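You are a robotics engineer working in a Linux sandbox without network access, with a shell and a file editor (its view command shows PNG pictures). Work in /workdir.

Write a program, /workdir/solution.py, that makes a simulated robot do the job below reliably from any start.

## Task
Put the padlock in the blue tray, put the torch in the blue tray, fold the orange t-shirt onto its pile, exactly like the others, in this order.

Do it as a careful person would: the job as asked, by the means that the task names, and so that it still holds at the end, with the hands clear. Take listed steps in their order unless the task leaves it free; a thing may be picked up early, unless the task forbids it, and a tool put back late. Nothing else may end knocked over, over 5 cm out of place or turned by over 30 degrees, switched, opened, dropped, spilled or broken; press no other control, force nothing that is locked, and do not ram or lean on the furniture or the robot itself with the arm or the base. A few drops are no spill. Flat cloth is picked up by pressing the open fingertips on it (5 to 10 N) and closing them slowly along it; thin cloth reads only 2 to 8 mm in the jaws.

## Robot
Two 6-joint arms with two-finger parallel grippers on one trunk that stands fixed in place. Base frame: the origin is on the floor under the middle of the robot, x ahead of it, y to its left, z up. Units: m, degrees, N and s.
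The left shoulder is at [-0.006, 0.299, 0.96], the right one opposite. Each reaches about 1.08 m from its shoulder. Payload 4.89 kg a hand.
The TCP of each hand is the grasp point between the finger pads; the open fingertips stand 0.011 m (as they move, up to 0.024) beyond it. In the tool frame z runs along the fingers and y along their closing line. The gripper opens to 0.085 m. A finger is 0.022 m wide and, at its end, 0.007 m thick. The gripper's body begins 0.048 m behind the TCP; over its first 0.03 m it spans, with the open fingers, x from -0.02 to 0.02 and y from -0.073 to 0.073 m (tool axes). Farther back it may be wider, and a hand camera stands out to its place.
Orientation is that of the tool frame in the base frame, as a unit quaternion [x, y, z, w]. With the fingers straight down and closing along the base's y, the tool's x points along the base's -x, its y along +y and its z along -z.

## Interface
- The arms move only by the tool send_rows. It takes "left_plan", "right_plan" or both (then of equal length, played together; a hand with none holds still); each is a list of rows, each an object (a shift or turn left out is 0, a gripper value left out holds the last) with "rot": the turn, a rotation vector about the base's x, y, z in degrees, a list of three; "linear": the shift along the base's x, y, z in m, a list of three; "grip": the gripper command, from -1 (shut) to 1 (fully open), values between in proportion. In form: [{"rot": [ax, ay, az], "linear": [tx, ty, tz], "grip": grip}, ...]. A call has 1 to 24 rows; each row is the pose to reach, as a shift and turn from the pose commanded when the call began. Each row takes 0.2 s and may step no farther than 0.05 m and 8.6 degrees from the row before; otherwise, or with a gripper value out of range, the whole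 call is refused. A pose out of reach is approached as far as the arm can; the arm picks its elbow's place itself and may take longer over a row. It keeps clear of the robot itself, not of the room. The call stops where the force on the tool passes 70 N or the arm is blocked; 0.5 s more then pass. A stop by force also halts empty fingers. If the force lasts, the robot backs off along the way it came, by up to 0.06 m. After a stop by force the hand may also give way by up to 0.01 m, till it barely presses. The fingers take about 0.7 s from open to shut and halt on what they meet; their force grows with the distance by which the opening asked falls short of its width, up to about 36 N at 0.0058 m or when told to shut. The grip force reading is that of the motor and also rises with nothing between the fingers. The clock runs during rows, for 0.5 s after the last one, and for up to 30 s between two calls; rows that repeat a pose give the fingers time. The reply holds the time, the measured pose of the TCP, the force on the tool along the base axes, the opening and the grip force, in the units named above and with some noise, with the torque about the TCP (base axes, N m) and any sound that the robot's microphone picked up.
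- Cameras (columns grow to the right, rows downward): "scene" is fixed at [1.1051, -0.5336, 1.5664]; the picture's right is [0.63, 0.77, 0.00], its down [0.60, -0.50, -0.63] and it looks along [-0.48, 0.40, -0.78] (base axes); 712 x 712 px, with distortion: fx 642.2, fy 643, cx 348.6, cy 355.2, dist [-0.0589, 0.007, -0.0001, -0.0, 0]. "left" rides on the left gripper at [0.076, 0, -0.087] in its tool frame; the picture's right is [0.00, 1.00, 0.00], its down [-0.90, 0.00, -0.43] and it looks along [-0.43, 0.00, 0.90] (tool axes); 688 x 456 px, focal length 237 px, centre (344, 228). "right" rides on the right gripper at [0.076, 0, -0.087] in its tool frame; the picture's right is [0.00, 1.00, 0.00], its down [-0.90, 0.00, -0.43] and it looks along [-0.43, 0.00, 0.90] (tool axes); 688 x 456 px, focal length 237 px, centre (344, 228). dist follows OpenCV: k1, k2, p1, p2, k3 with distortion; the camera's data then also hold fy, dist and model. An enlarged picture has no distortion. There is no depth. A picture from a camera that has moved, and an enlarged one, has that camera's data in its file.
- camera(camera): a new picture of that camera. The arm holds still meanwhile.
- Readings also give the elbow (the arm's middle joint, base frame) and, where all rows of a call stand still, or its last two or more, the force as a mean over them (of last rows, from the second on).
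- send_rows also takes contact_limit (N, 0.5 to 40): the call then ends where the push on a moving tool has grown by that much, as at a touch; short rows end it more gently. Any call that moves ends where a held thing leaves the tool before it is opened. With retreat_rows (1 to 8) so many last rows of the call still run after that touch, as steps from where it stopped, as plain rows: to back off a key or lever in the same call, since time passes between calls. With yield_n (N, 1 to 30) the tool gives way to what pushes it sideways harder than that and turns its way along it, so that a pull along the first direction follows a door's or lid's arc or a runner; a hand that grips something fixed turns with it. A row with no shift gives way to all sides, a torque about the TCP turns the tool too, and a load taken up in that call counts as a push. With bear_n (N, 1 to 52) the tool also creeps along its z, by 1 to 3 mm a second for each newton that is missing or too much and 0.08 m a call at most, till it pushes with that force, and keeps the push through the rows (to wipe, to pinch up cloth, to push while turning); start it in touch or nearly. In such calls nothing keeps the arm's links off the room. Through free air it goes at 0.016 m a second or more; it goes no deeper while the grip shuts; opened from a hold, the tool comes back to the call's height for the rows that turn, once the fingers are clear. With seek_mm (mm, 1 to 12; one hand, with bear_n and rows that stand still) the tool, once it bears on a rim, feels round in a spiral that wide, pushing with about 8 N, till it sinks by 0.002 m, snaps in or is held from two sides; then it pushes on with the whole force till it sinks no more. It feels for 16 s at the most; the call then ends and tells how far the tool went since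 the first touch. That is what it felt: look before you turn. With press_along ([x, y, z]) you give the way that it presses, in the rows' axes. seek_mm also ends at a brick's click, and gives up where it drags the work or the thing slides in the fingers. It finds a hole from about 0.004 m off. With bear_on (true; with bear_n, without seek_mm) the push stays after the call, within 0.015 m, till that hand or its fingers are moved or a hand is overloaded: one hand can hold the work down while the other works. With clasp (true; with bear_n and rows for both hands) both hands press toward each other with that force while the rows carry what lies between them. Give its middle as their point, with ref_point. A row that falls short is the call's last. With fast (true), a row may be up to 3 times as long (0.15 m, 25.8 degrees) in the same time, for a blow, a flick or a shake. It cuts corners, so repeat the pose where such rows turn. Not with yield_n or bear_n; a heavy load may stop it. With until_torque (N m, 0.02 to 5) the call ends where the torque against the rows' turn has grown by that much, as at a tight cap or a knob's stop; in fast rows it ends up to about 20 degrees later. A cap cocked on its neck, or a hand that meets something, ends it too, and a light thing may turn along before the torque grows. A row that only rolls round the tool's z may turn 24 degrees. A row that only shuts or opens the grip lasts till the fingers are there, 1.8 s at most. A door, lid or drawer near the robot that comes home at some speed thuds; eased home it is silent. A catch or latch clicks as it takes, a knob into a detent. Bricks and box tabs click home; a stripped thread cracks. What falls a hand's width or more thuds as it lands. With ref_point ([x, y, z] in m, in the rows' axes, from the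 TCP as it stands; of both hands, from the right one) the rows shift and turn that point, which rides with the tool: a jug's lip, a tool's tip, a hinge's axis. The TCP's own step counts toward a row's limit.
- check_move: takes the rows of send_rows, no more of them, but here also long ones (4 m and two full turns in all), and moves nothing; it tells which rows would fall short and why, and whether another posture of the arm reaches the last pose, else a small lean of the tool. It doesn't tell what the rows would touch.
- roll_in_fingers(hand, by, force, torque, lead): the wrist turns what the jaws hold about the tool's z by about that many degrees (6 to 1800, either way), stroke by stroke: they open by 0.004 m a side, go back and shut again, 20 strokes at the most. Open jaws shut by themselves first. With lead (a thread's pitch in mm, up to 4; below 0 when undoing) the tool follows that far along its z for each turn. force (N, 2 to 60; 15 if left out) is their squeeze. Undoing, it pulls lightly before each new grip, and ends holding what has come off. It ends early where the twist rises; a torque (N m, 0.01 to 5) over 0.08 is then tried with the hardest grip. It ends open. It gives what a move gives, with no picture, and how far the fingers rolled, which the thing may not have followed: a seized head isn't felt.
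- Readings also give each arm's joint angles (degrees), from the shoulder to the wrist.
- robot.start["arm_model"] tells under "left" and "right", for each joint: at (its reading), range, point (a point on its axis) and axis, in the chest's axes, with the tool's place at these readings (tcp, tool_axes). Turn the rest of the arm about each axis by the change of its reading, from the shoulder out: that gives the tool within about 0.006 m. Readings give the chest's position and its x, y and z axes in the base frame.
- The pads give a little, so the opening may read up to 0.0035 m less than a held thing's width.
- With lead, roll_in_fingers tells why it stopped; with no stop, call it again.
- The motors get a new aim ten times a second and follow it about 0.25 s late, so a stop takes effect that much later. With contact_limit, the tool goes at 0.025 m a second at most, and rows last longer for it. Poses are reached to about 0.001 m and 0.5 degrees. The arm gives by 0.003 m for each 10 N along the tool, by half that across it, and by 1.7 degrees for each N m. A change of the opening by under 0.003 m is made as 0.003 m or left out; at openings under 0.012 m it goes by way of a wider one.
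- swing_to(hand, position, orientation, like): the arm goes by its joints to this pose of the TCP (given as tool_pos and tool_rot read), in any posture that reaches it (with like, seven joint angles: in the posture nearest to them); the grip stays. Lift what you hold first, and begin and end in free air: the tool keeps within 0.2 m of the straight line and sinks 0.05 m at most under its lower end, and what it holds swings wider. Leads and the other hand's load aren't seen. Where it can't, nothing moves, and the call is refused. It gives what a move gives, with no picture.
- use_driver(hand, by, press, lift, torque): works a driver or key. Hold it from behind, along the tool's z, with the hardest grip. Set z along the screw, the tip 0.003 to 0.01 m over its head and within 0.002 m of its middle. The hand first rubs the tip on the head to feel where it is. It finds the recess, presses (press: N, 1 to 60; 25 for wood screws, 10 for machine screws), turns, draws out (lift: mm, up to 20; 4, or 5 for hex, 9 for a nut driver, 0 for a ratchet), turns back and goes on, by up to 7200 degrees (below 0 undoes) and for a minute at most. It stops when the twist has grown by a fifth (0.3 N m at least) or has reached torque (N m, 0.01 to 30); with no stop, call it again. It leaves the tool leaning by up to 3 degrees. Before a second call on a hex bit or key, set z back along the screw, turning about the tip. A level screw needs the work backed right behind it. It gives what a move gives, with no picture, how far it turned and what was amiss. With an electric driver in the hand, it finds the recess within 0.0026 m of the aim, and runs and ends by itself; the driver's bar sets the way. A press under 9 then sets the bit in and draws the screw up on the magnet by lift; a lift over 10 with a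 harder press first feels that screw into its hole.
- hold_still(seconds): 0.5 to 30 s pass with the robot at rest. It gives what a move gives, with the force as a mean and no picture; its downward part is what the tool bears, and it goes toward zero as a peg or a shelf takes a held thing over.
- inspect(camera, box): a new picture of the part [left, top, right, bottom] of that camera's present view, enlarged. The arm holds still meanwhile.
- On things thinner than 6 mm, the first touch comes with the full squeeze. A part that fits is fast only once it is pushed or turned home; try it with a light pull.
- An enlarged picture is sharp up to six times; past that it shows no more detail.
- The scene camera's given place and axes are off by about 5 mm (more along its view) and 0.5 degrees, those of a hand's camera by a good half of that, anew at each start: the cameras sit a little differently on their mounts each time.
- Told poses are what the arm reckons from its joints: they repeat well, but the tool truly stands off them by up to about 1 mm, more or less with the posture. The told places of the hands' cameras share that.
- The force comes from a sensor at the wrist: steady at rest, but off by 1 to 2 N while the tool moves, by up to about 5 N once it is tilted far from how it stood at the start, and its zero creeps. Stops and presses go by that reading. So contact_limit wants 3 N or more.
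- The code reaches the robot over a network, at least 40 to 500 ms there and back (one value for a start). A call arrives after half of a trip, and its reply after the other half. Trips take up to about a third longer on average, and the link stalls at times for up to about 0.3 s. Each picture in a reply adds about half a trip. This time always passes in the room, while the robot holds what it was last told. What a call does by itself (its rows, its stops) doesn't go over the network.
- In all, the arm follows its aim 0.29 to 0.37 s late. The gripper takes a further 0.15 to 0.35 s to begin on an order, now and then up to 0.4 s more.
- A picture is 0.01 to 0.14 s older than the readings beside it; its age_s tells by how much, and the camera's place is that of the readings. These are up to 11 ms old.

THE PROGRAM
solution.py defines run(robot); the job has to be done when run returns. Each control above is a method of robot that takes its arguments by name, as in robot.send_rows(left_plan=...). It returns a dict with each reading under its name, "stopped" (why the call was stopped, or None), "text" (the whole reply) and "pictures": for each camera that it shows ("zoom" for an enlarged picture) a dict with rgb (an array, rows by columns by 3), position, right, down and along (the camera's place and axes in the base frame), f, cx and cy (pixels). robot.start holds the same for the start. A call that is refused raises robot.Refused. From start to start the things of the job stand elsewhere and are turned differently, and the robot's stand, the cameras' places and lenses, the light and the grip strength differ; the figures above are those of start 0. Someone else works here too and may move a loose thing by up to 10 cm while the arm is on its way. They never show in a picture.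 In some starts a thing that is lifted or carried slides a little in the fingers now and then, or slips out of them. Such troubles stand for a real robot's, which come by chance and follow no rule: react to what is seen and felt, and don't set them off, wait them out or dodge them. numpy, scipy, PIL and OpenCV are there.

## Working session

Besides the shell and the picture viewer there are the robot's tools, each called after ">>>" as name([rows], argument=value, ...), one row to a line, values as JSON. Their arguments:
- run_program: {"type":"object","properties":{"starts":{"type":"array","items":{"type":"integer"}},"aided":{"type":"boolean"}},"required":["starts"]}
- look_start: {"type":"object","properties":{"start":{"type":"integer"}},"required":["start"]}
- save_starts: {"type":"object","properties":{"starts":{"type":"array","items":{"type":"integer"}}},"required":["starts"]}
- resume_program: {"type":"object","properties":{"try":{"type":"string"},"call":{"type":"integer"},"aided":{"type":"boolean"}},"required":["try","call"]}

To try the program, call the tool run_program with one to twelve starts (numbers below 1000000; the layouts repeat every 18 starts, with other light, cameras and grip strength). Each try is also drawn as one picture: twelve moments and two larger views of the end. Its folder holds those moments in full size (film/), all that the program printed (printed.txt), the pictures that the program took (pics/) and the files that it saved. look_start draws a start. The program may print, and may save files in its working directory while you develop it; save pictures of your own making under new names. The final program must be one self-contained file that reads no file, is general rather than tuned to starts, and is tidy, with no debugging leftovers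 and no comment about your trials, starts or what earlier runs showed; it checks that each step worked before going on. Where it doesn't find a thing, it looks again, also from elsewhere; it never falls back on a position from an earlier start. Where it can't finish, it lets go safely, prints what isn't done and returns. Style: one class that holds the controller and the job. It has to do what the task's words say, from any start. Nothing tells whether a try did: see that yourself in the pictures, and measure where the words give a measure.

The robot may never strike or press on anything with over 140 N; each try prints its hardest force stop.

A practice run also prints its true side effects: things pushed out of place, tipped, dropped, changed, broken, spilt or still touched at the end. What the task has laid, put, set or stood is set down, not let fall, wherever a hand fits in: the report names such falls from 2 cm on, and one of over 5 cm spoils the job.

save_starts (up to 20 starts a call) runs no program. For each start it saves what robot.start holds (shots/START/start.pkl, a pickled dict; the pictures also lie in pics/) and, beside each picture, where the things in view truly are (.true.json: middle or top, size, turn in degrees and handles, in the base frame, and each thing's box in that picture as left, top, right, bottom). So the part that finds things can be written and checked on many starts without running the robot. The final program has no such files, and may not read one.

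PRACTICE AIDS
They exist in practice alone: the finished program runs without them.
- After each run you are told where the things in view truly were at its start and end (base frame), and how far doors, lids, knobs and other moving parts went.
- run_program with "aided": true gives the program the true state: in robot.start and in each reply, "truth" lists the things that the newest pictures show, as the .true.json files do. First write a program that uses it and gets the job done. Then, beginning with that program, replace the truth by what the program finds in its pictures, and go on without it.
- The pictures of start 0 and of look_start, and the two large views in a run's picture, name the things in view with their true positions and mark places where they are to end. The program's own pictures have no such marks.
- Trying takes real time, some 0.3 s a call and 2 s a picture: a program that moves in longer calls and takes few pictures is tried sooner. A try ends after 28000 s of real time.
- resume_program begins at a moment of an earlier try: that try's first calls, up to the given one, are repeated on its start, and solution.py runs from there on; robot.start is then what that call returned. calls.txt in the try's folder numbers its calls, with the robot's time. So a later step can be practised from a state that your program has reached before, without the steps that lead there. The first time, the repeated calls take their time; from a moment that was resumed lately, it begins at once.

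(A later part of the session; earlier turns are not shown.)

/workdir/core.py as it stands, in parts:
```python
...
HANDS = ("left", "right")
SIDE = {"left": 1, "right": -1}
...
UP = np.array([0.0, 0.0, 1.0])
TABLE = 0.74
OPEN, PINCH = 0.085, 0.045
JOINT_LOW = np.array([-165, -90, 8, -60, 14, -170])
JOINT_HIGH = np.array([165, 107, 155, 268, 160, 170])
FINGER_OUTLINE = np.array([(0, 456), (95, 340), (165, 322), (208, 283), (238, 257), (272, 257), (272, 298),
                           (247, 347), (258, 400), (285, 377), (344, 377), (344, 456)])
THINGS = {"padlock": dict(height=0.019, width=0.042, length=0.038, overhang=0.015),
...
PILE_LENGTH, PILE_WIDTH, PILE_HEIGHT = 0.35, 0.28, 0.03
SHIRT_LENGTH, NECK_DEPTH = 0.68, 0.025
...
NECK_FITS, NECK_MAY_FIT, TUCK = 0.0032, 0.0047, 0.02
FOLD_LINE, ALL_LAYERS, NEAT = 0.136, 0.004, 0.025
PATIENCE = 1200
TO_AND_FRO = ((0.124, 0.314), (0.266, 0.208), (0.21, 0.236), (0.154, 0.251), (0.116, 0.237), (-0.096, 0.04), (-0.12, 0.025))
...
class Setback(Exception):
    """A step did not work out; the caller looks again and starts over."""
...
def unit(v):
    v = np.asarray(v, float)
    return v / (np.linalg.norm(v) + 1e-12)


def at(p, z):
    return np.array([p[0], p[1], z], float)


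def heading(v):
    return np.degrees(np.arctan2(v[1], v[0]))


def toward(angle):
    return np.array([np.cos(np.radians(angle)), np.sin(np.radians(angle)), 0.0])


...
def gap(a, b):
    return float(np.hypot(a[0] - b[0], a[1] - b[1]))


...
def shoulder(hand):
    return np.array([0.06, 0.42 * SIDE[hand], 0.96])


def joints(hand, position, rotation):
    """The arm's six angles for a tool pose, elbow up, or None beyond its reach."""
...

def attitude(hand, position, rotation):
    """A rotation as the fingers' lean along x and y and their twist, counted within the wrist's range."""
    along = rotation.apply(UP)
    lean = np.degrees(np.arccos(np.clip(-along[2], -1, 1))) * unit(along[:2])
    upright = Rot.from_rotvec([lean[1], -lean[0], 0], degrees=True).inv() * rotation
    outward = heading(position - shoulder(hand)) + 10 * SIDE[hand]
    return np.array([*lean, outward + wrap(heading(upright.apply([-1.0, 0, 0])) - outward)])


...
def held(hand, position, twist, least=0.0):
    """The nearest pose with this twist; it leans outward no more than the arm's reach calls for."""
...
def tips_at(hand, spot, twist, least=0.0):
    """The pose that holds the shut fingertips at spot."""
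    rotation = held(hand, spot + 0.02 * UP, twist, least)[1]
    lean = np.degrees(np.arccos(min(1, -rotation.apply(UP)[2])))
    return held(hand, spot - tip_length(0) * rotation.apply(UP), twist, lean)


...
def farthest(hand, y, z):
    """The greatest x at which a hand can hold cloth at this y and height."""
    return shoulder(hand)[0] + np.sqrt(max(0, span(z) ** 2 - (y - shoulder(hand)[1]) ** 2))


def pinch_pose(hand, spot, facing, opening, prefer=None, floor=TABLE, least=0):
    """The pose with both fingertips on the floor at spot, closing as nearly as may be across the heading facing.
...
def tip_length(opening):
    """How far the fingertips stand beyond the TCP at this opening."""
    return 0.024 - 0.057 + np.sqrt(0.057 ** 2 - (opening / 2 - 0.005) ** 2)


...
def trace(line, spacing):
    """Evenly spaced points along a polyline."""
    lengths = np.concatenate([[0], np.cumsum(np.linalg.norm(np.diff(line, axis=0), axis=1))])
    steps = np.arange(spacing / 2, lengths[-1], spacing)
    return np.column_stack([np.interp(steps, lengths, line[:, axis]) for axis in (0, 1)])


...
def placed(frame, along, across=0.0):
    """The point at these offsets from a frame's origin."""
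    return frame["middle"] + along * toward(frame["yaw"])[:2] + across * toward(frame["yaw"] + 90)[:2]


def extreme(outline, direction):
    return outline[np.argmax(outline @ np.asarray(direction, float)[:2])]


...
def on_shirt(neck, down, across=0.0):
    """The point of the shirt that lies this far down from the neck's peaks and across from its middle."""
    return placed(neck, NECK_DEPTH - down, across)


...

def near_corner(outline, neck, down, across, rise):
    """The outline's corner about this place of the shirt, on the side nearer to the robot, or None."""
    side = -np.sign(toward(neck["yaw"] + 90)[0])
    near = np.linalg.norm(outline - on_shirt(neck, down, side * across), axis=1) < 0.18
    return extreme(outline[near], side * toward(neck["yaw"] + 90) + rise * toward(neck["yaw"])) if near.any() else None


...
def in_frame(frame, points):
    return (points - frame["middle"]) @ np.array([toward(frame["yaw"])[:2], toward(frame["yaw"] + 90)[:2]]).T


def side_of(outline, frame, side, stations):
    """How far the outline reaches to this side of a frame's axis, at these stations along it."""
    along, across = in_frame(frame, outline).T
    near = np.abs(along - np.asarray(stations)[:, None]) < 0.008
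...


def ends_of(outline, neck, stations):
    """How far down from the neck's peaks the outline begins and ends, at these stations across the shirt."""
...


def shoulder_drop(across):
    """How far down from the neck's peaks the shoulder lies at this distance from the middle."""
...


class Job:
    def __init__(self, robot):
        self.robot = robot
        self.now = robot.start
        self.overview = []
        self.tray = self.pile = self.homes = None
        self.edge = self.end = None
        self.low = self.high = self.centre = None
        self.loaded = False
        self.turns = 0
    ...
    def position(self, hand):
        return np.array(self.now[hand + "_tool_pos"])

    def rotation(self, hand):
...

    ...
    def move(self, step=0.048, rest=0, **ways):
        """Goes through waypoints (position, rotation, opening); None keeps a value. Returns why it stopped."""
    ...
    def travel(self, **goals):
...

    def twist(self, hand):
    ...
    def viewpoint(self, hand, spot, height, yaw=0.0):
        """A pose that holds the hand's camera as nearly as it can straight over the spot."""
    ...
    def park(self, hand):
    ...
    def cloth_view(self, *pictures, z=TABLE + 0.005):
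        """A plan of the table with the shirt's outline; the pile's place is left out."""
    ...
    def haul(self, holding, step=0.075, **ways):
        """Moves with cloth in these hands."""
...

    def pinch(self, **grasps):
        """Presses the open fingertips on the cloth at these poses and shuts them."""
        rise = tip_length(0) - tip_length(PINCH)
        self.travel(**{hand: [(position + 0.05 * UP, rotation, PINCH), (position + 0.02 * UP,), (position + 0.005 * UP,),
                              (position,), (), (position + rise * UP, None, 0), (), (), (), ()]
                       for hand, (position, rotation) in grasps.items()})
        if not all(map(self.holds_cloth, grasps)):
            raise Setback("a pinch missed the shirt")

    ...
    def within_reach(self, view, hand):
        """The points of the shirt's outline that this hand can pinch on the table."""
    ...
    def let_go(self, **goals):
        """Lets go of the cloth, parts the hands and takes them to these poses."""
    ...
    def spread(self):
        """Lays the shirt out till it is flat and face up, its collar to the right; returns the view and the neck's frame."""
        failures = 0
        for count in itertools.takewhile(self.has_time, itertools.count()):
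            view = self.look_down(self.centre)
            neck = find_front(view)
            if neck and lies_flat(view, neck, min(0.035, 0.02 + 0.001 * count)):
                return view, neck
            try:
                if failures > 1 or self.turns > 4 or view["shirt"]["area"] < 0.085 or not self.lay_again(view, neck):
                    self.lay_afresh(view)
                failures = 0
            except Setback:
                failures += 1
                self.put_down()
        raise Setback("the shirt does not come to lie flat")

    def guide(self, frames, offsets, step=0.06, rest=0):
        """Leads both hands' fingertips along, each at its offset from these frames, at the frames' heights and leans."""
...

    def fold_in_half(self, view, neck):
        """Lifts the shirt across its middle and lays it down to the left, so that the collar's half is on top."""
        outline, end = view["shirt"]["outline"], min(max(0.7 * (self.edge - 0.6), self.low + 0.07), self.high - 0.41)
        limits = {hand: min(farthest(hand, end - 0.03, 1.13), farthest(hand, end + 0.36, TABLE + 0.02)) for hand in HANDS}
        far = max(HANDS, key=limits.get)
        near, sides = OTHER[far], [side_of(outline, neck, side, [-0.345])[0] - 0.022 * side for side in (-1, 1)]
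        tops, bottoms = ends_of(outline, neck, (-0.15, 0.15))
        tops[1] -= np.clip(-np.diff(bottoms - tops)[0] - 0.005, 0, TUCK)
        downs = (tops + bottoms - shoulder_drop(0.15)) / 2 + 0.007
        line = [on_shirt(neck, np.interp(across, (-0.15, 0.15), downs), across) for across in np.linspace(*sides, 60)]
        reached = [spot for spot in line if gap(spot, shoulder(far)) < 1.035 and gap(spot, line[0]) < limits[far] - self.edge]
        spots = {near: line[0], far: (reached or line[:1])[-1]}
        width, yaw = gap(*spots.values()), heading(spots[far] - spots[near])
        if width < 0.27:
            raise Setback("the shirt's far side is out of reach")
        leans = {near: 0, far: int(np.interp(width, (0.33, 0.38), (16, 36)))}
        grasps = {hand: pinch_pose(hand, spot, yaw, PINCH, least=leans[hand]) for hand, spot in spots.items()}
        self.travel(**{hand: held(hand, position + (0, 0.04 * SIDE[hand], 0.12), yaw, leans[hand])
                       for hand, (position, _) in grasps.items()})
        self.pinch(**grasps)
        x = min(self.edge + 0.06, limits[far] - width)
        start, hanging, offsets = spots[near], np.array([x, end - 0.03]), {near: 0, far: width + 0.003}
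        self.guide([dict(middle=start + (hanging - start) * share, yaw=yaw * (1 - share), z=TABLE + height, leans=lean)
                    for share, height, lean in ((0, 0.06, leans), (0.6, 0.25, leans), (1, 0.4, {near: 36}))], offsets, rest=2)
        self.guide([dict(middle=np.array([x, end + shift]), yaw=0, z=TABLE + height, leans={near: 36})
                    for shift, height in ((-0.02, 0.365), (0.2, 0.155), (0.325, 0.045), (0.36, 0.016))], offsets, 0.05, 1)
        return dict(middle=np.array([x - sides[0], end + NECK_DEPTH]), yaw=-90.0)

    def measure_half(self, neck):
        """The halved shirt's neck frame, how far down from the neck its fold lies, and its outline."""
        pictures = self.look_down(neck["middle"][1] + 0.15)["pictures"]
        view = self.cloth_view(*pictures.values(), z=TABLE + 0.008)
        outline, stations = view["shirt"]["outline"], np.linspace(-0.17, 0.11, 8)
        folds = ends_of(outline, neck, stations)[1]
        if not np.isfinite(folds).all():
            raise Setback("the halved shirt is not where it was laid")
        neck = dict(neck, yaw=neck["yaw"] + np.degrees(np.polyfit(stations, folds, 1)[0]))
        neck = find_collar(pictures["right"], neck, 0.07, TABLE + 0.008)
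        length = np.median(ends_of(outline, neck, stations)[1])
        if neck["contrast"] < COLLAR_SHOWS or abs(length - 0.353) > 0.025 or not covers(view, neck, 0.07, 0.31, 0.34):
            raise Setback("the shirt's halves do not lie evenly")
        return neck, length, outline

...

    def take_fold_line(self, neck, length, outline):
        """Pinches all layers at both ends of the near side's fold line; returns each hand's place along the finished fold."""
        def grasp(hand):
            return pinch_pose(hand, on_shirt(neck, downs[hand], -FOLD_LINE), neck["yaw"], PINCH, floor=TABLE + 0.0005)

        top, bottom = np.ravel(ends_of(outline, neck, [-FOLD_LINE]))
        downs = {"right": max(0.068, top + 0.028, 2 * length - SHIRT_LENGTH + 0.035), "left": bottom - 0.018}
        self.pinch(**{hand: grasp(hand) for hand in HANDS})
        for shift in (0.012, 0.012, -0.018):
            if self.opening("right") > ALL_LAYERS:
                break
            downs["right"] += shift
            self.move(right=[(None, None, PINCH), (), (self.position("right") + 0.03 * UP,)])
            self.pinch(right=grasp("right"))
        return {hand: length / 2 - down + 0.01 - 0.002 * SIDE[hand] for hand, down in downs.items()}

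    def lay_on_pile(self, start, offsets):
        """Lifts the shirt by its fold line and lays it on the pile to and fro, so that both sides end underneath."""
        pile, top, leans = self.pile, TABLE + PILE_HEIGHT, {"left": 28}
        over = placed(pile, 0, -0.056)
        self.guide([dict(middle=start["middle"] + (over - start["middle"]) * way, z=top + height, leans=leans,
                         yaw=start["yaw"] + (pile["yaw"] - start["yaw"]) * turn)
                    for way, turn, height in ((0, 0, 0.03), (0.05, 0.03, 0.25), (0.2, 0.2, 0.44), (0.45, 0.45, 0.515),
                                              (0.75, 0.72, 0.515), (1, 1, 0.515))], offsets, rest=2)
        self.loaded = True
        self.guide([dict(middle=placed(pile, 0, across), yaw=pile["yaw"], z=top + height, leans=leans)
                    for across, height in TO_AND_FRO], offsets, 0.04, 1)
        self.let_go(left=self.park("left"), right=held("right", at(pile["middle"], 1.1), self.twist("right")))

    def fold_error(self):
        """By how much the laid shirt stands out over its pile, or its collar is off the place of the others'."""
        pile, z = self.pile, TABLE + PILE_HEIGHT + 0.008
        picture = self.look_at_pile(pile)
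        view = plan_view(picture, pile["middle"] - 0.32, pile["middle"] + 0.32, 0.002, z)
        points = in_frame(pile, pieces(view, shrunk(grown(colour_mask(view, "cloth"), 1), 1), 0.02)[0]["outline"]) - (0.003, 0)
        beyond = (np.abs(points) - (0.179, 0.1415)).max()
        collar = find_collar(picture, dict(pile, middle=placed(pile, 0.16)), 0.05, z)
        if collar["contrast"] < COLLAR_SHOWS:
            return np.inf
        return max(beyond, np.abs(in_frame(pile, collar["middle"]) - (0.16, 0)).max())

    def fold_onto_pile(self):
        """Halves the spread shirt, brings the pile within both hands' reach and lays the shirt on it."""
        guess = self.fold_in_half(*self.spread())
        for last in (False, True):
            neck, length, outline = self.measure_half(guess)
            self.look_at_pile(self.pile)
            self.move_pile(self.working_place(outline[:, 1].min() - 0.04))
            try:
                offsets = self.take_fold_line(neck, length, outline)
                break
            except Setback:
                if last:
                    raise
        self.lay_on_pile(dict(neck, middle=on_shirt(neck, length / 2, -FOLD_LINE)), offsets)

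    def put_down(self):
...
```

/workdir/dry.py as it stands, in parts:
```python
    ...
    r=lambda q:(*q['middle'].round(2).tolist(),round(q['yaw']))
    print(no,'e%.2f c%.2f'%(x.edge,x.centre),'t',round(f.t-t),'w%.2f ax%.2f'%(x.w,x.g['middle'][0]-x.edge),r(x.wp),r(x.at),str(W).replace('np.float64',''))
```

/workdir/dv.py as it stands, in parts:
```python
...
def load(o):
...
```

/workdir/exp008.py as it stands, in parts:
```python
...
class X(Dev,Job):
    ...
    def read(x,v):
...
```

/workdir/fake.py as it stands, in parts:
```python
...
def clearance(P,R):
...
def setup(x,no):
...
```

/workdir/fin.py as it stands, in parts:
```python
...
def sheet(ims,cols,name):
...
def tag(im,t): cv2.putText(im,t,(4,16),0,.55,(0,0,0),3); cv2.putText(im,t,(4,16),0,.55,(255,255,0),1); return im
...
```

View /workdir/view/sv.png

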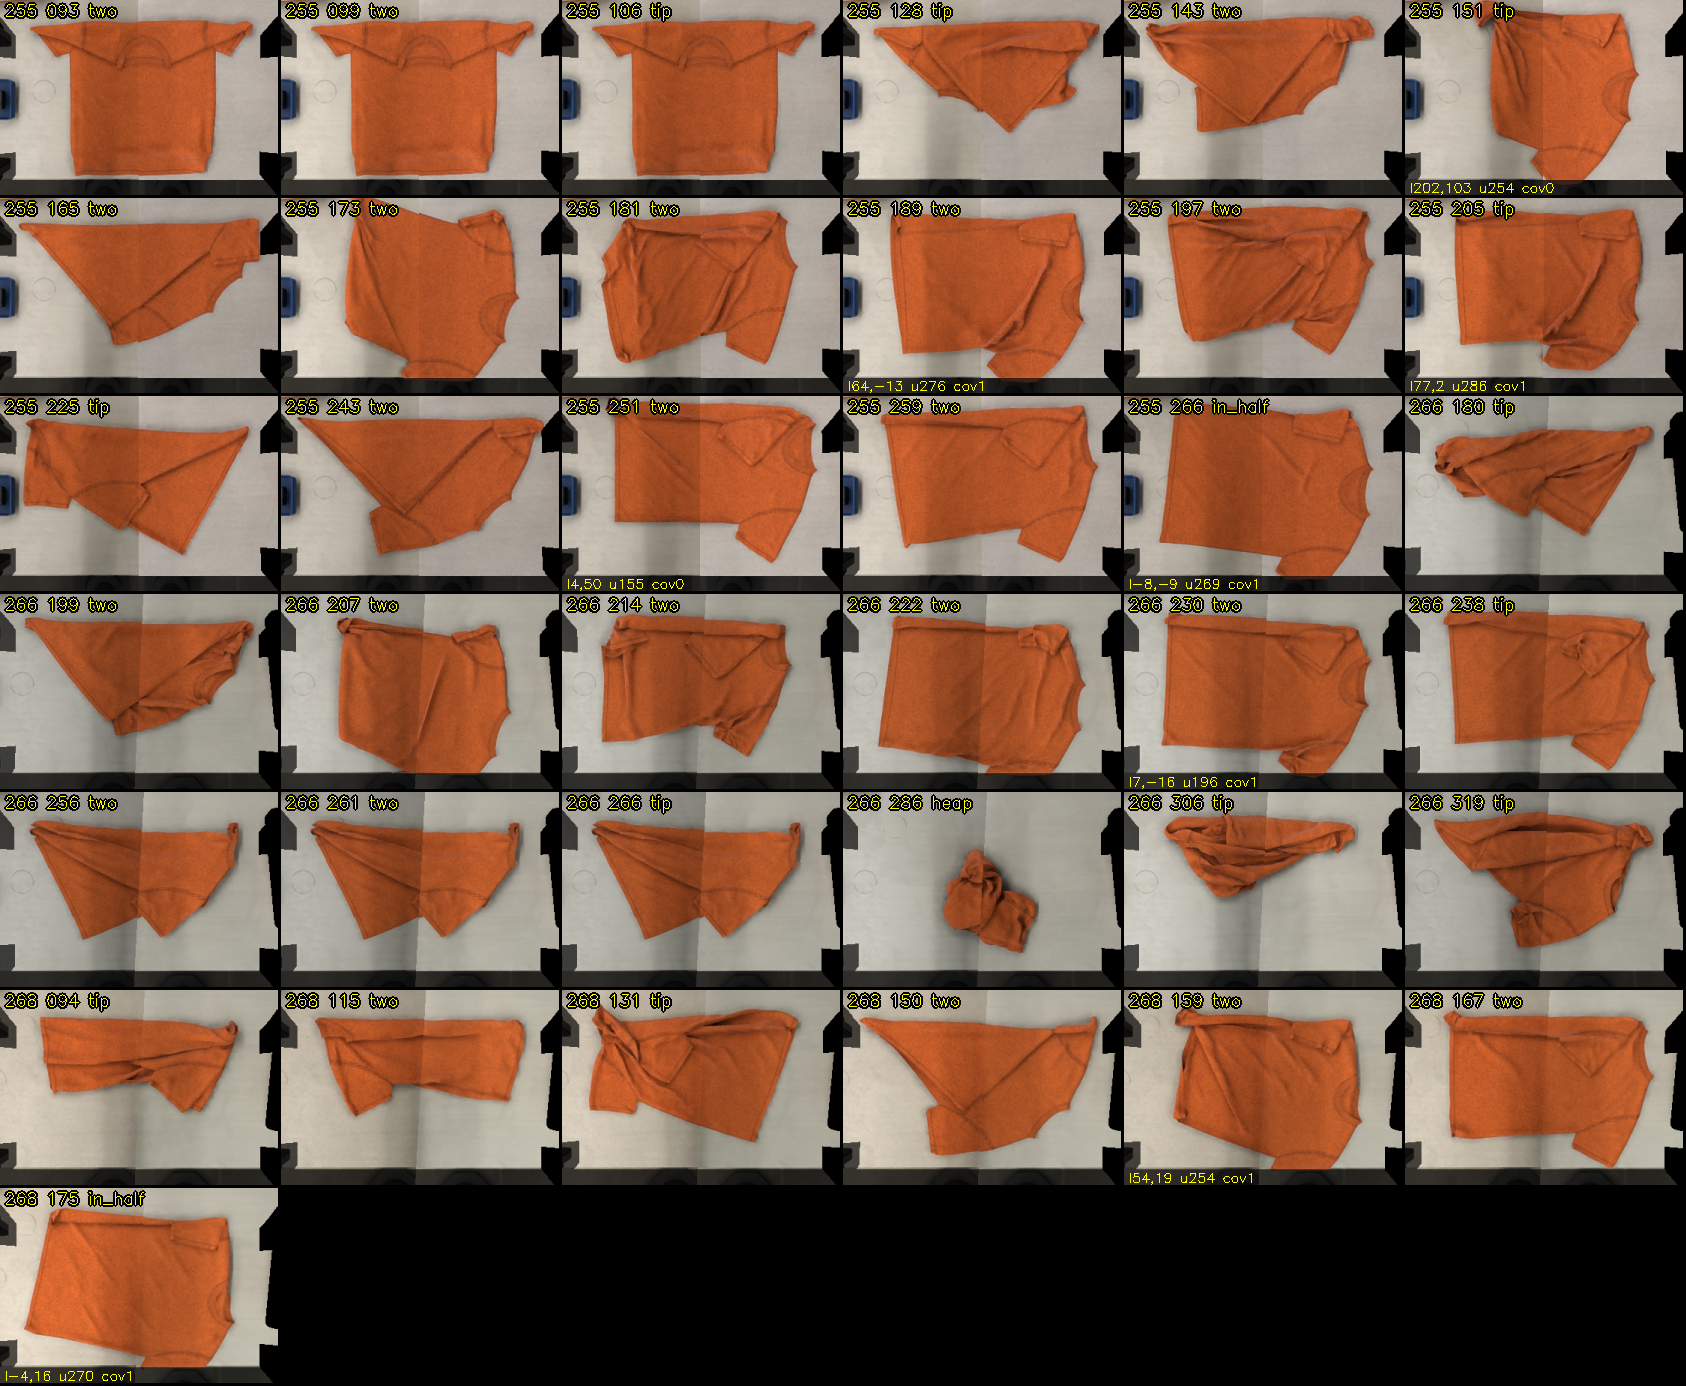

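```bash
cd /workdir; python3 - <<'E'
import json,glob
f=sorted(glob.glob('shots/*/pics/*scene.true.json'))[3]
for t in (lambda j:j if isinstance(j,list) else j.get('things',j))(json.load(open(f))):
    if 'shirt' in t['name']: print(t)
E
ls runs/01[6-9]*/ | head -30; cat runs/019*/tr.txt | cut -c1-400 | head; cat ds.py | head -30
```

```text
{'name': 'orange t-shirt', 'centre': [0.884, -0.112, 0.781], 'corners': [[1.014, -0.168, 0.742], [0.935, -0.004, 0.748], [0.771, -0.02, 0.752], [0.828, -0.212, 0.769]], 'top_z': 0.881, 'own_corners': [[0.776, -0.02, 0.742], [0.891, -0.096, 0.741], [0.775, -0.15, 0.743], [0.85, -0.013, 0.741]], 'lies_open': 0.13, 'neck': [1.01, -0.174, 0.749], 'box': [49, 410, 244, 553]}
runs/016_start244/:
calls.txt
film
film.png
log.txt
pics
printed.txt
solution.py

runs/017_start244/:
calls.txt
film
film.png
log.txt
pics
printed.txt
solution.py

runs/018_start244/:
calls.txt
film
film.png
log.txt
pics
printed.txt
solution.py
tr.txt

runs/019_start244/:
calls.txt
0 right {'name': 'orange t-shirt', 'centre': [0.681, -0.377, 0.791], 'corners': [[0.865, -0.274, 0.792], [0.559, -0.219, 0.798], [0.5, -0.462, 0.797], [0.812, -0.545, 0.794]], 'neck': [0.85, -0.414, 0.795]}
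0 right {'name': 'folded orange t-shirt', 'centre': [0.691, -0.373, 0.769], 'yaw': -102.0}
0 right {'name': 'folded orange t-shirt', 'centre': [0.693, -0.379, 0.749], 'yaw': -104.0}
1 right {'name': 'orange t-shirt', 'centre': [0.677, -0.484, 0.791], 'corners': [[0.86, -0.38, 0.792], [0.553, -0.327, 0.798], [0.496, -0.571, 0.797], [0.81, -0.651, 0.792]], 'neck': [0.846, -0.52, 0.795]}
1 right {'name': 'folded orange t-shirt', 'centre': [0.688, -0.48, 0.769], 'yaw': -101.0}
1 right {'name': 'folded orange t-shirt', 'centre': [0.69, -0.484, 0.749], 'yaw': -104.0}
2 right {'name': 'orange t-shirt', 'centre': [0.781, -0.497, 0.791], 'corners': [[0.958, -0.384, 0.791], [0.649, -0.348, 0.798], [0.605, -0.594, 0.797], [0.923, -0.657, 0.792]], 'neck': [0.952, -0.524, 0.795]}
2 right {'name': 'folded orange t-shirt', 'centre': [0.791, -0.493, 0.769], 'yaw': -98.0}
2 right {'name': 'folded orange t-shirt', 'centre': [0.795, -0.501, 0.749], 'yaw': -100.0}
3 right {'name': 'orange t-shirt', 'centre': [0.778, -0.602, 0.791], 'corners': [[0.955, -0.489, 0.789], [0.646, -0.453, 0.797], [0.603, -0.699, 0.797], [0.921, -0.761, 0.793]], 'neck': [0.949, -0.628, 0.793]}
"""builds ds.pkl: every look_down in spread with what came before"""
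from t4 import *
import pickle
out=[]
for run in sys.argv[1:]:
  for d in sorted(glob.glob(f'runs/{run}_start*')):
    s=d.split('start')[1]; L=open(d+'/log.txt').read()
    if 'yc ' not in L: continue
    x,_=job(run,s); x.pile=dict(x.pile,middle=x.pile['middle']-(0,corners(x.pile)[:,1].max()-x.low))
    last=''; lines=L.split('\n'); hem=False
    for i,l in enumerate(lines):
        if l.startswith('['):
            for key in ('lay_by_ends','lay_by_side','put_down','take_shoulder'):
                if key in l:
                    if key=='take_shoulder': hem=True
                    last=key
        if l.startswith('   pic') and 'look_down<spread' in l and '_left' in l:
            fs=[d+'/pics/'+l.split()[1],d+'/pics/'+lines[i+1].split()[1]]
            if last and 'right' in fs[1]:
                out.append(dict(run=run,s=s,n=l.split()[1][:3],fs=fs,kind=('hemside' if hem and last=='lay_by_side' else last),x={k:getattr(x,k) for k in('centre','edge','low','high','pile')}))
            hem=False
pickle.dump(out,open('ds.pkl','wb'))
import collections; print(collections.Counter((o['run'],o['kind']) for o in out))
```

```bash
cd /workdir; python3 - <<'E'
s=open('core.py').read()
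def rep(a,b):
    global s
    assert s.count(a)==1,(s.count(a),a)
    s=s.replace(a,b)
rep('''def attitude(hand, position, rotation):''','''def arm_outline(hand, position, rotation):
    """Points along the arm, the hand and its camera for a tool pose, and the radius of the part at each."""
    swing, lift, bend = joints(hand, position, rotation)[:3]
    outward, inward = toward(-SIDE[hand] * swing), toward(-SIDE[hand] * (swing + 90))
    upper, fore = (outward * np.sin(angle) + UP * np.cos(angle) for angle in np.radians([lift, lift + bend]))
    elbow, along = shoulder(hand) + 0.425 * upper, rotation.apply(UP)
    wrist = elbow + 0.392 * fore
    chain = [shoulder(hand) + 0.137 * inward, elbow + 0.137 * inward, elbow, wrist, wrist + 0.134 * inward,
             position - 0.242 * along, position - 0.06 * along, position + 0.02 * along]
    links = [*zip(chain, chain[1:]), position + rotation.apply([[0.076, 0, -0.087], [0.03, 0, -0.1]])]
    return np.vstack([np.linspace(*link, 8) for link in links]), np.repeat([0.06, 0.06, 0.05, 0.05, 0.05, 0.05, 0.03, 0.03], 8)


def arms_gap(poses):
    """The room that is left between the two arms at these tool poses."""
    (first, first_radii), (second, second_radii) = (arm_outline(hand, *poses[hand]) for hand in HANDS)
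    return (np.linalg.norm(first[:, None] - second, axis=2) - first_radii[:, None] - second_radii).min()


def attitude(hand, position, rotation):''')
open('core.py','w').write(s)
E
python3 - <<'E'
import sys; sys.path.insert(0,'/workdir')
from fake import *
for l,r in (((.927,-.129),(.602,-.096)),((1.02,.054),(.67,.118))):
    l,r=np.array(l),np.array(r); a=pinch_pose('left',l,heading(l-r),PINCH,least=20); b=pinch_pose('right',r,heading(l-r),PINCH)
    print(arms_gap(dict(left=a,right=b)),clearance(dict(left=a[0],right=b[0]),dict(left=a[1],right=b[1])))
E
```

```text
-0.0016257298811321735 -0.0016257298811321735
0.029271617876967415 0.029271617876967415
```

```bash
cd /workdir; python3 - <<'E'
s=open('core.py').read()
def rep(a,b):
    global s
    assert s.count(a)==1,(s.count(a),a)
    s=s.replace(a,b)
i=s.index('    def fold_in_half(self, view, neck):'); j=s.index('    def measure_half(self, neck):')
s=s[:i]+'''    def take_half_line(self, neck, ends, near, far):
        """Pinches both ends of the line across the shirt's middle, first drawing the far end within reach by the near one.

        Returns where the near end then is, and the hands' leans.
        """
        yaw, back = heading(ends[1] - ends[0]), unit(ends[0] - on_shirt(neck, 0.325))
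        draw = next((draw for draw in np.arange(0, 0.2, 0.01) if gap(ends[1] + draw * back, shoulder(far)) < 1.03), 0)
        spots = dict(zip((near, far), ends + draw * back))

        def room(leans):
            return min(0.035, arms_gap({hand: pinch_pose(hand, spots[hand], yaw, PINCH, least=leans[hand]) for hand in HANDS}),
                       arms_gap({hand: tips_at(hand, at(spots[hand], TABLE + 0.06), yaw, leans[hand]) for hand in HANDS}))

        leans = max(({near: first, far: second} for second in (36, 28, 20) for first in (0, 8, 16)), key=room)
        for hand, spot in ((near, ends[0]), (far, spots[far])):
            grasp = pinch_pose(hand, spot, yaw, PINCH, least=leans[hand])
            self.travel(**{hand: held(hand, grasp[0] + (0, 0.04 * SIDE[hand], 0.12), yaw, leans[hand])})
            self.pinch(**{hand: grasp})
            if hand == near and draw:
                raised = self.position(near) + 0.01 * UP
                self.haul([near], 0.025, **{near: [(raised,), (raised + draw * at(back, 0),)]})
        return spots[near], leans

    def fold_in_half(self, view, neck):
        """Lifts the shirt across its middle and lays it down to the left, so that the collar's half is on top."""
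        end = min(max(0.7 * (self.edge - 0.6), self.low + 0.07), self.high - 0.41)
        limits = {hand: min(farthest(hand, end - 0.03, 1.13), farthest(hand, end + 0.36, TABLE + 0.02)) for hand in HANDS}
        near, far = sorted(HANDS, key=limits.get)
        first, last = half_line(view["shirt"]["outline"], neck)
        width, yaw = min(gap(first, last), limits[far] - self.edge + OVERHANG), heading(last - first)
        start, leans = self.take_half_line(neck, np.array([first, first + width * unit(last - first)]), near, far)
        x = min(self.edge + 0.06, limits[far] - width)
        hanging, offsets = np.array([x, end - 0.03]), {near: 0, far: width + 0.003}
        self.guide([dict(middle=start + (hanging - start) * share, yaw=yaw * (1 - share), z=TABLE + height, leans=lean)
                    for share, height, lean in ((0, 0.06, leans), (0.6, 0.25, leans), (1, 0.4, {near: 36}))], offsets, rest=2)
        self.guide([dict(middle=np.array([x, end + shift]), yaw=0, z=TABLE + height, leans={near: 36})
                    for shift, height in ((-0.02, 0.365), (0.2, 0.155), (0.325, 0.045), (0.36, 0.016))], offsets, 0.05, 1)
        return dict(middle=np.array([x - in_frame(neck, first)[1], end + NECK_DEPTH]), yaw=-90.0)

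'''+s[j:]
rep('''class Job:
''','''def half_line(outline, neck):
    """The near and the far end of the line across the flat shirt's middle, just inside its sides."""
    tops, bottoms = ends_of(outline, neck, (-0.15, 0.15))
    tops[1] -= np.clip(-np.diff(bottoms - tops)[0] - 0.005, 0, TUCK)
    downs = (tops + bottoms - shoulder_drop(0.15)) / 2 + 0.007
    return [on_shirt(neck, down, side_of(outline, neck, side, [-0.345])[0] - 0.022 * side) for down, side in zip(downs, (-1, 1))]


class Job:
''')
rep('FOLD_LINE, ALL_LAYERS, NEAT = 0.136, 0.004, 0.025','OVERHANG, FOLD_LINE, ALL_LAYERS, NEAT = 0.025, 0.136, 0.0036, 0.025')
rep('np.linspace(-0.17, 0.11, 8)','np.linspace(-0.15, 0.15, 8)')
open('core.py','w').write(s)
E
cat > hd.py <<'E'
"""dry run of the halving over layouts and lays"""
from fake import *
import os; os.chdir('/tmp')
import fake
HALF=[(0,.025),(.042,.019),(.076,0),(.089,.016),(.208,.058),(.358,.168),(.285,.303),(.235,.283),(.235,.675)]
SH=np.array(HALF+[(-u,v) for u,v in HALF[:0:-1]]+[HALF[0]])
class F(Fake):
    def send_rows(s,**k):
        n=len(s.warn); r=super().send_rows(**k); return r
for e,c,lo,hi in ((.6,-.26,-.73,.15),(.55,-.105,-.62,.305),(.55,.04,-.4,.51),(.55,.09,-.35,.55),(.6,.08,-.36,.56),(.6,.08,-.4,.55),(.5,0,-.45,.46),(.5,-.05,-.56,.36),(.45,-.1,-.6,.31),(.45,0,-.5,.41),(.45,.08,-.36,.6)):
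  for dx,yaw,dy in ((.035,-92,0),(.07,-100,.04),(.11,-105,.05),(.1,-88,-.02)):
    f=F(); f.Refused=KeyError; x=Job(f); setup(x,3); x.edge=e; x.low=lo; x.high=hi; x.centre=c
    x.travel(**{hand: x.viewpoint(hand,(e+.25,c+.19*side),.48,90*side) for hand,side in SIDE.items()}); f.warn.clear()
    neck=dict(middle=np.zeros(2),yaw=float(yaw)); neck['middle']=np.array([e+dx,c+dy])-on_shirt(neck,.345,-.213)
    o=trace(np.array([on_shirt(neck,v,min(u,.215)) for u,v in SH]),.003)
    T=x.take_half_line; info=[]
    def th(n,ends,a,b): r=T(n,ends,a,b); info.extend([round(gap(*ends),3),round(gap(r[0],ends[0]),2),r[1]]); return r
    x.take_half_line=th
    try: g=x.fold_in_half(dict(shirt=dict(outline=o)),neck); info.append(round(g['middle'][0]-e,3))
    except Setback as s: print('SB',s)
    cl=[w for w in f.warn if w[1]=='clear']; ot=[w for w in f.warn if w[1]!='clear']
    print(e,c,dx,yaw,info,min(cl,key=lambda w:w[2]) if cl else '',ot[:1])
E
python3 hd.py | sed 's/np.float64//g' | cut -c1-220
```

```text
Traceback (most recent call last):
  File "/workdir/hd.py", line 13, in <module>
    x.travel(**{hand: x.viewpoint(hand,(e+.25,c+.19*side),.48,90*side) for hand,side in SIDE.items()}); f.warn.clear()
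    ~~~~~~~~^^^^^^^^^^^^^^^^^^^^^^^^^^^^^^^^^^^^^^^^^^^^^^^^^^^^^^^^^^^^^^^^^^^^^^^^^^^^^^^^^^^^^^^^^^
  File "/workdir/core.py", line 679, in travel
    return self.move(0.1, **goals)
           ~~~~~~~~~^^^^^^^^^^^^^^
  File "/workdir/core.py", line 658, in move
    return self.play({hand: way[1:] + [(*way[-1][:2], None)] * rest for hand, way in poses.items()}, options)
           ~~~~~~~~~^^^^^^^^^^^^^^^^^^^^^^^^^^^^^^^^^^^^^^^^^^^^^^^^^^^^^^^^^^^^^^^^^^^^^^^^^^^^^^^^^^^^^^^^^
  File "/workdir/core.py", line 674, in play
    if self.send(**plan, **options):
       ~~~~~~~~~^^^^^^^^^^^^^^^^^^^
  File "/workdir/core.py", line 630, in send
    self.now = self.robot.send_rows(**plan)
               ~~~~~~~~~~~~~~~~~~~~^^^^^^^^
  File "/workdir/hd.py", line 9, in send_rows
    n=len(s.warn); r=super().send_rows(**k); return r
                     ~~~~~~~~~~~~~~~~~^^^^^
  File "/workdir/fake.py", line 14, in send_rows
    who=[f.name for f in traceback.extract_stack() if f.name not in('<module>','send','play','move','send_rows','travel','haul','haul_pair','pinch','guide')][-1]
        ~~~~~~~~~~~~~~~~~~~~~~~~~~~~~~~~~~~~~~~~~~~~~~~~~~~~~~~~~~~~~~~~~~~~~~~~~~~~~~~~~~~~~~~~~~~~~~~~~~~~~~~~~~~~~~~~~~~~~~~~~~~~~~~~~~~~~~~~~~~~~~~~~~~~~^^^^
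IndexError: list index out of range
```

```bash
cd /workdir; sed -i "s/not in('<module>','send'/not in('send'/" fake.py; python3 hd.py | sed 's/np.float64//g' | cut -c1-220
```

```text
0.6 -0.26 0.035 -92 [0.375, 0.0, {'left': 0, 'right': 36}, (0.188)]  []
0.6 -0.26 0.07 -100 [0.375, 0.0, {'left': 0, 'right': 36}, (0.188)]  []
0.6 -0.26 0.11 -105 [0.375, 0.0, {'left': 0, 'right': 36}, (0.188)]  []
0.6 -0.26 0.1 -88 [0.375, 0.0, {'left': 0, 'right': 36}, (0.188)] ('take_half_line', 'clear', (0.007), [0.7, -0.28, 0.77], [1.07, -0.27, 0.76]) []
0.55 -0.105 0.035 -92 [0.398, 0.05, {'right': 0, 'left': 36}, (0.188)]  []
0.55 -0.105 0.07 -100 [0.398, 0.08, {'right': 0, 'left': 36}, (0.188)]  []
0.55 -0.105 0.11 -105 [0.398, 0.12, {'right': 0, 'left': 36}, (0.188)]  []
0.55 -0.105 0.1 -88 [0.398, 0.11, {'right': 0, 'left': 36}, (0.188)]  []
0.55 0.04 0.035 -92 [0.406, 0.0, {'right': 0, 'left': 36}, (0.221)]  []
0.55 0.04 0.07 -100 [0.406, 0.02, {'right': 0, 'left': 36}, (0.221)]  []
0.55 0.04 0.11 -105 [0.406, 0.06, {'right': 0, 'left': 36}, (0.221)]  []
0.55 0.04 0.1 -88 [0.406, 0.05, {'right': 0, 'left': 36}, (0.221)]  []
0.55 0.09 0.035 -92 [0.406, 0.0, {'right': 0, 'left': 36}, (0.221)]  []
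0.55 0.09 0.07 -100 [0.406, 0.0, {'right': 0, 'left': 36}, (0.221)]  []
0.55 0.09 0.11 -105 [0.406, 0.04, {'right': 0, 'left': 28}, (0.221)]  []
0.55 0.09 0.1 -88 [0.406, 0.03, {'right': 0, 'left': 36}, (0.221)]  []
0.6 0.08 0.035 -92 [0.406, 0.02, {'right': 0, 'left': 36}, (0.189)]  []
0.6 0.08 0.07 -100 [0.406, 0.05, {'right': 0, 'left': 36}, (0.189)]  []
0.6 0.08 0.11 -105 [0.406, 0.09, {'right': 0, 'left': 28}, (0.189)] ('take_half_line', 'clear', (0.028), [1.02, 0.05, 0.81], [0.63, 0.16, 0.77]) []
0.6 0.08 0.1 -88 [0.406, 0.08, {'right': 0, 'left': 36}, (0.189)]  []
0.6 0.08 0.035 -92 [0.406, 0.02, {'right': 0, 'left': 36}, (0.189)]  []
0.6 0.08 0.07 -100 [0.406, 0.05, {'right': 0, 'left': 36}, (0.189)]  []
0.6 0.08 0.11 -105 [0.406, 0.09, {'right': 0, 'left': 28}, (0.189)] ('take_half_line', 'clear', (0.028), [1.02, 0.05, 0.81], [0.63, 0.16, 0.77]) []
0.6 0.08 0.1 -88 [0.406, 0.08, {'right': 0, 'left': 36}, (0.189)]  []
0.5 0 0.035 -92 [0.406, 0.0, {'right': 0, 'left': 36}, (0.251)]  []
0.5 0 0.07 -100 [0.406, 0.0, {'right': 0, 'left': 36}, (0.251)]  []
0.5 0 0.11 -105 [0.406, 0.03, {'right': 0, 'left': 36}, (0.251)]  []
0.5 0 0.1 -88 [0.406, 0.01, {'right': 0, 'left': 36}, (0.251)]  []
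0.5 -0.05 0.035 -92 [0.406, 0.0, {'right': 0, 'left': 36}, (0.251)]  []
0.5 -0.05 0.07 -100 [0.406, 0.01, {'right': 0, 'left': 36}, (0.251)]  []
0.5 -0.05 0.11 -105 [0.406, 0.05, {'right': 0, 'left': 36}, (0.251)]  []
0.5 -0.05 0.1 -88 [0.406, 0.04, {'right': 0, 'left': 36}, (0.251)]  []
0.45 -0.1 0.035 -92 [0.406, 0.0, {'right': 0, 'left': 36}, (0.273)]  []
0.45 -0.1 0.07 -100 [0.406, 0.0, {'right': 0, 'left': 36}, (0.273)]  []
0.45 -0.1 0.11 -105 [0.406, 0.04, {'right': 0, 'left': 36}, (0.273)]  []
0.45 -0.1 0.1 -88 [0.406, 0.02, {'right': 0, 'left': 36}, (0.273)]  []
0.45 0 0.035 -92 [0.406, 0.0, {'right': 0, 'left': 36}, (0.273)]  []
0.45 0 0.07 -100 [0.406, 0.0, {'right': 0, 'left': 36}, (0.273)]  []
0.45 0 0.11 -105 [0.406, 0.0, {'right': 0, 'left': 36}, (0.273)]  []
0.45 0 0.1 -88 [0.406, 0.0, {'right': 0, 'left': 36}, (0.273)]  []
0.45 0.08 0.035 -92 [0.406, 0.0, {'right': 0, 'left': 36}, (0.273)]  []
0.45 0.08 0.07 -100 [0.406, 0.0, {'right': 0, 'left': 36}, (0.273)]  []
0.45 0.08 0.11 -105 [0.406, 0.0, {'right': 0, 'left': 36}, (0.273)]  []
0.45 0.08 0.1 -88 [0.406, 0.0, {'right': 0, 'left': 36}, (0.273)]  []
```

```bash
cd /workdir; python3 - <<'E'
s=open('core.py').read()
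def rep(a,b):
    global s
    assert s.count(a)==1,(s.count(a),a)
    s=s.replace(a,b)
i=s.index('    def take_half_line('); j=s.index('    def fold_in_half(')
s=s[:i]+'''    def take_half_line(self, neck, ends, near, far):
        """Pinches both ends of the line across the shirt's middle, first drawing the far end within reach by the near one.

        Returns where the near end then is, and the hands' leans.
        """
        yaw, back = heading(ends[1] - ends[0]), unit(ends[0] - on_shirt(neck, 0.325))
        for draw, lean in itertools.product(np.arange(0, 0.16, 0.01), (36, 28)):
            spots, leans = dict(zip((near, far), ends + draw * back)), {near: 0, far: lean}
            if gap(spots[far], shoulder(far)) < 1.03 and ARMS_APART < min(
                    arms_gap({hand: pinch_pose(hand, spots[hand], yaw, PINCH, least=leans[hand]) for hand in HANDS}),
                    arms_gap({hand: tips_at(hand, at(spots[hand], TABLE + 0.06), yaw, leans[hand]) for hand in HANDS})):
                break
        else:
            raise Setback("the shirt's far side is out of reach")
        for hand, spot in ((near, ends[0]), (far, spots[far])):
            grasp = pinch_pose(hand, spot, yaw, PINCH, least=leans[hand])
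            self.travel(**{hand: held(hand, grasp[0] + (0, 0.04 * SIDE[hand], 0.12), yaw, leans[hand])})
            self.pinch(**{hand: grasp})
            if hand == near and draw:
                raised = self.position(near) + 0.01 * UP
                self.haul([near], 0.025, **{near: [(raised,), (raised + draw * at(back, 0),)]})
        return spots[near], leans

'''+s[j:]
rep('OVERHANG, FOLD_LINE, ALL_LAYERS, NEAT = 0.025, 0.136, 0.0036, 0.025','OVERHANG, FOLD_LINE, ALL_LAYERS, NEAT = 0.01, 0.136, 0.0037, 0.025')
rep('JOINT_HIGH = np.array([165, 107, 155, 268, 160, 170])\n','JOINT_HIGH = np.array([165, 107, 155, 268, 160, 170])\nARMS_APART = 0.027\n')
rep('np.linspace(-0.15, 0.15, 8)','np.linspace(-0.16, 0.12, 8)')
i=s.index('    def take_fold_line('); j=s.index('    def fold_error(')
s=s[:i]+'''    def take_fold_line(self, neck, length, outline):
        """Pinches all layers at both ends of the near side's fold line and lifts them a little.

        Returns the line's frame and each hand's place along the finished fold.
        """
        def grasp(hand, opening):
            return pinch_pose(hand, on_shirt(neck, downs[hand], -FOLD_LINE), neck["yaw"], opening, floor=TABLE + 0.0005)

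        top, bottom = np.ravel(ends_of(outline, neck, [-FOLD_LINE]))
        downs = {"right": max(0.068, top + 0.028, 2 * length - SHIRT_LENGTH + 0.035), "left": bottom - 0.018}
        line = dict(neck, middle=on_shirt(neck, length / 2, -FOLD_LINE), z=TABLE + 0.06, leans={"left": 28})
        self.pinch(**{hand: grasp(hand, PINCH) for hand in HANDS})
        for shift, opening in ((0, None), (0.012, PINCH), (0.008, 0.054), (-0.012, 0.054)):
            if opening:
                downs["right"] += shift
                self.move(right=[(None, None, opening), (), (self.position("right") + 0.03 * UP,)])
                self.pinch(opening, right=grasp("right", opening))
            offsets = {hand: length / 2 - down + 0.01 - 0.002 * SIDE[hand] for hand, down in downs.items()}
            if self.opening("right") > ALL_LAYERS:
                lying = {hand: (self.position(hand), self.rotation(hand)) for hand in HANDS}
                self.guide([line], offsets, rest=2)
                if self.opening("right") > ALL_LAYERS:
                    return line, offsets
                self.move(**lying)
        raise Setback("the shirt's lower half does not come between the jaws")

    def lay_on_pile(self, line, offsets):
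        """Lifts the shirt by its fold line and lays it on the pile to and fro, so that both sides end underneath."""
        pile, top = self.pile, TABLE + PILE_HEIGHT
        over = placed(pile, 0, -0.056)
        self.guide([dict(line, middle=line["middle"] + (over - line["middle"]) * way, z=top + height,
                         yaw=line["yaw"] + (pile["yaw"] - line["yaw"]) * turn)
                    for way, turn, height in ((0.05, 0.03, 0.25), (0.2, 0.2, 0.44), (0.45, 0.45, 0.515),
                                              (0.75, 0.72, 0.515), (1, 1, 0.515))], offsets, rest=2)
        if self.opening("right") < ALL_LAYERS:
            raise Setback("the shirt's lower half slipped out of the jaws")
        self.loaded = True
        self.guide([dict(line, middle=placed(pile, 0, across), yaw=pile["yaw"], z=top + height)
                    for across, height in TO_AND_FRO], offsets, 0.04, 1)
        self.let_go(left=self.park("left"), right=held("right", at(pile["middle"], 1.1), self.twist("right")))

'''+s[j:]
rep('''                offsets = self.take_fold_line(neck, length, outline)
                break
            except Setback:
                if last:
                    raise
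        self.lay_on_pile(dict(neck, middle=on_shirt(neck, length / 2, -FOLD_LINE)), offsets)
''','''                line, offsets = self.take_fold_line(neck, length, outline)
                break
            except Setback:
                if last:
                    raise
        self.lay_on_pile(line, offsets)
''')
rep('''    def pinch(self, **grasps):
        """Presses the open fingertips on the cloth at these poses and shuts them."""
        rise = tip_length(0) - tip_length(PINCH)
        self.travel(**{hand: [(position + 0.05 * UP, rotation, PINCH),''','''    def pinch(self, opening=PINCH, **grasps):
        """Presses the open fingertips on the cloth at these poses and shuts them."""
        rise = tip_length(0) - tip_length(opening)
        self.travel(**{hand: [(position + 0.05 * UP, rotation, opening),''')
rep('''if failures > 1 or self.turns > 4 or view''','''if failures > 1 or self.turns > (4 if neck else 6) or view''')
open('core.py','w').write(s)
E
python3 hd.py | sed 's/np.float64//g' | cut -c1-220 | awk 'NR<=24 || /clear|SB/'; python3 ds.py 014 015 020
```

```text
0.6 -0.26 0.035 -92 [0.36, 0.0, {'left': 0, 'right': 36}, (0.203)]  []
0.6 -0.26 0.07 -100 [0.36, 0.0, {'left': 0, 'right': 36}, (0.203)]  []
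0.6 -0.26 0.11 -105 [0.36, 0.0, {'left': 0, 'right': 36}, (0.203)]  []
0.6 -0.26 0.1 -88 [0.36, 0.01, {'left': 0, 'right': 36}, (0.203)] ('take_half_line', 'clear', (0.022), [0.69, -0.28, 0.78], [1.05, -0.27, 0.76]) []
0.55 -0.105 0.035 -92 [0.383, 0.03, {'right': 0, 'left': 36}, (0.203)]  []
0.55 -0.105 0.07 -100 [0.383, 0.06, {'right': 0, 'left': 36}, (0.203)]  []
0.55 -0.105 0.11 -105 [0.383, 0.1, {'right': 0, 'left': 36}, (0.203)]  []
0.55 -0.105 0.1 -88 [0.383, 0.09, {'right': 0, 'left': 36}, (0.203)]  []
0.55 0.04 0.035 -92 [0.406, 0.0, {'right': 0, 'left': 36}, (0.221)]  []
0.55 0.04 0.07 -100 [0.406, 0.02, {'right': 0, 'left': 36}, (0.221)]  []
0.55 0.04 0.11 -105 [0.406, 0.06, {'right': 0, 'left': 36}, (0.221)]  []
0.55 0.04 0.1 -88 [0.406, 0.05, {'right': 0, 'left': 36}, (0.221)]  []
0.55 0.09 0.035 -92 [0.406, 0.0, {'right': 0, 'left': 36}, (0.221)]  []
0.55 0.09 0.07 -100 [0.406, 0.0, {'right': 0, 'left': 36}, (0.221)]  []
0.55 0.09 0.11 -105 [0.406, 0.04, {'right': 0, 'left': 36}, (0.221)] ('take_half_line', 'clear', (0.029), [1.01, 0.05, 0.81], [0.62, 0.15, 0.77]) []
0.55 0.09 0.1 -88 [0.406, 0.03, {'right': 0, 'left': 36}, (0.221)]  []
0.6 0.08 0.035 -92 [0.392, 0.0, {'right': 0, 'left': 36}, (0.203)]  []
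0.6 0.08 0.07 -100 [0.392, 0.04, {'right': 0, 'left': 36}, (0.203)]  []
0.6 0.08 0.11 -105 [0.392, 0.08, {'right': 0, 'left': 28}, (0.203)] ('take_half_line', 'clear', (0.027), [1.01, 0.05, 0.81], [0.63, 0.16, 0.77]) []
0.6 0.08 0.1 -88 [0.392, 0.07, {'right': 0, 'left': 36}, (0.203)]  []
0.6 0.08 0.035 -92 [0.392, 0.0, {'right': 0, 'left': 36}, (0.203)]  []
0.6 0.08 0.07 -100 [0.392, 0.04, {'right': 0, 'left': 36}, (0.203)]  []
0.6 0.08 0.11 -105 [0.392, 0.08, {'right': 0, 'left': 28}, (0.203)] ('take_half_line', 'clear', (0.027), [1.01, 0.05, 0.81], [0.63, 0.16, 0.77]) []
0.6 0.08 0.1 -88 [0.392, 0.07, {'right': 0, 'left': 36}, (0.203)]  []
Counter({('015', 'lay_by_side'): 63, ('020', 'lay_by_side'): 47, ('014', 'lay_by_side'): 33, ('014', 'lay_by_ends'): 31, ('015', 'lay_by_ends'): 30, ('020', 'lay_by_ends'): 29, ('020', 'put_down'): 22, ('014', 'put_down'): 12, ('014', 'hemside'): 11, ('015', 'hemside'): 7, ('020', 'hemside'): 6, ('015', 'put_down'): 2})
```

```bash
cd /workdir; cat dv.py; python3 - <<'E'
s=open('core.py').read()
def rep(a,b):
    global s
    assert s.count(a)==1,(s.count(a),a)
    s=s.replace(a,b)
rep('''def near_corner(outline, neck,''','''def hem_is_near(view):
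    """Whether the shirt lies like a T, its body toward the robot and its sleeves spread out beyond."""
    outline = view["shirt"]["outline"]
    frame = dict(middle=outline.min(axis=0), yaw=0.0)
    left, right = (side_of(outline, frame, side, (0.05, 0.13, 0.21)) for side in (1, -1))
    return (np.all(np.abs(left - right - 0.465) < 0.035) and np.ptp(left) < 0.03
            and right.min() > 0.07 and np.ptp(outline[:, 1]) - left.max() > 0.07)


def near_corner(outline, neck,''')
open('core.py','w').write(s)
E
cat > tt.py <<'E'
from t4 import *
import pickle
ims=[]; n=0
for o in pickle.load(open('ds.pkl','rb')):
    x=Job.__new__(Job); x.__dict__.update(o['x']); ps=list(map(lp,o['fs']))
    try: v=dict(x.cloth_view(*ps),pictures=dict(right=ps[1]))
    except Setback: continue
    with np.errstate(all='ignore'): t=hem_is_near(v)
    if not t and not(o['kind']=='lay_by_ends' and v['shirt']['area']>.17): continue
    im=v['rgb'].copy(); im[~v['seen']]//=3; P=lambda p:tuple(np.rint((p-v['low'])/v['cell'])[::-1].astype(int).tolist())
    if t:
        for h,sd in SIDE.items(): cv2.circle(im,P(extreme(x.within_reach(v,h),(-1,.5*sd))),6,(0,255,0),-1)
    m=P(np.array([x.edge,x.centre])); im=im[20:280,max(0,m[0]-185):m[0]+185][::-1,::-1]
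    ims.append(tag(cv2.resize(np.ascontiguousarray(im),None,fx=.55,fy=.55,interpolation=cv2.INTER_AREA),f"{o['s']} {o['n']} {'T' if t else ''} e{x.edge:.2f}"))
sheet(ims,8,'g')
E
python3 tt.py
```

```text
from t4 import *
import pickle,os
D=pickle.load(open('ds.pkl','rb'))
def load(o):
    x=Job.__new__(Job); x.__dict__.update(o['x']); ps=list(map(lp,o['fs'])); return x,dict(x.cloth_view(*ps),pictures=dict(left=ps[0],right=ps[1]))
def crop(x,v,im,label,k=.55):
    m=int(round((x.centre-v['low'][1])/v['cell'])); im=np.pad(im,((0,0),(200,200),(0,0)))[20:270,m+200-180:m+200+180][::-1,::-1]
    return tag(cv2.resize(np.ascontiguousarray(im),None,fx=k,fy=k,interpolation=cv2.INTER_AREA),label)
def px(v,p): return tuple(np.rint((p-v['low'])/v['cell'])[::-1].astype(int).tolist())
if __name__=='__main__':
    ims=[]
    for i,o in enumerate([o for o in D if o['kind']==sys.argv[1]]):
        x,v=load(o); k=find_neck(v,0,180); im=v['rgb'].copy(); im[~v['seen']]//=3
        cv2.line(im,px(v,k['middle']),px(v,placed(k,.05)),(0,255,255),3)
        ims.append(crop(x,v,im,f"{i} {o['s']}-{o['n']} {k['misfit']*1e4:.0f}"))
    sheet(ims,8,'g')
```

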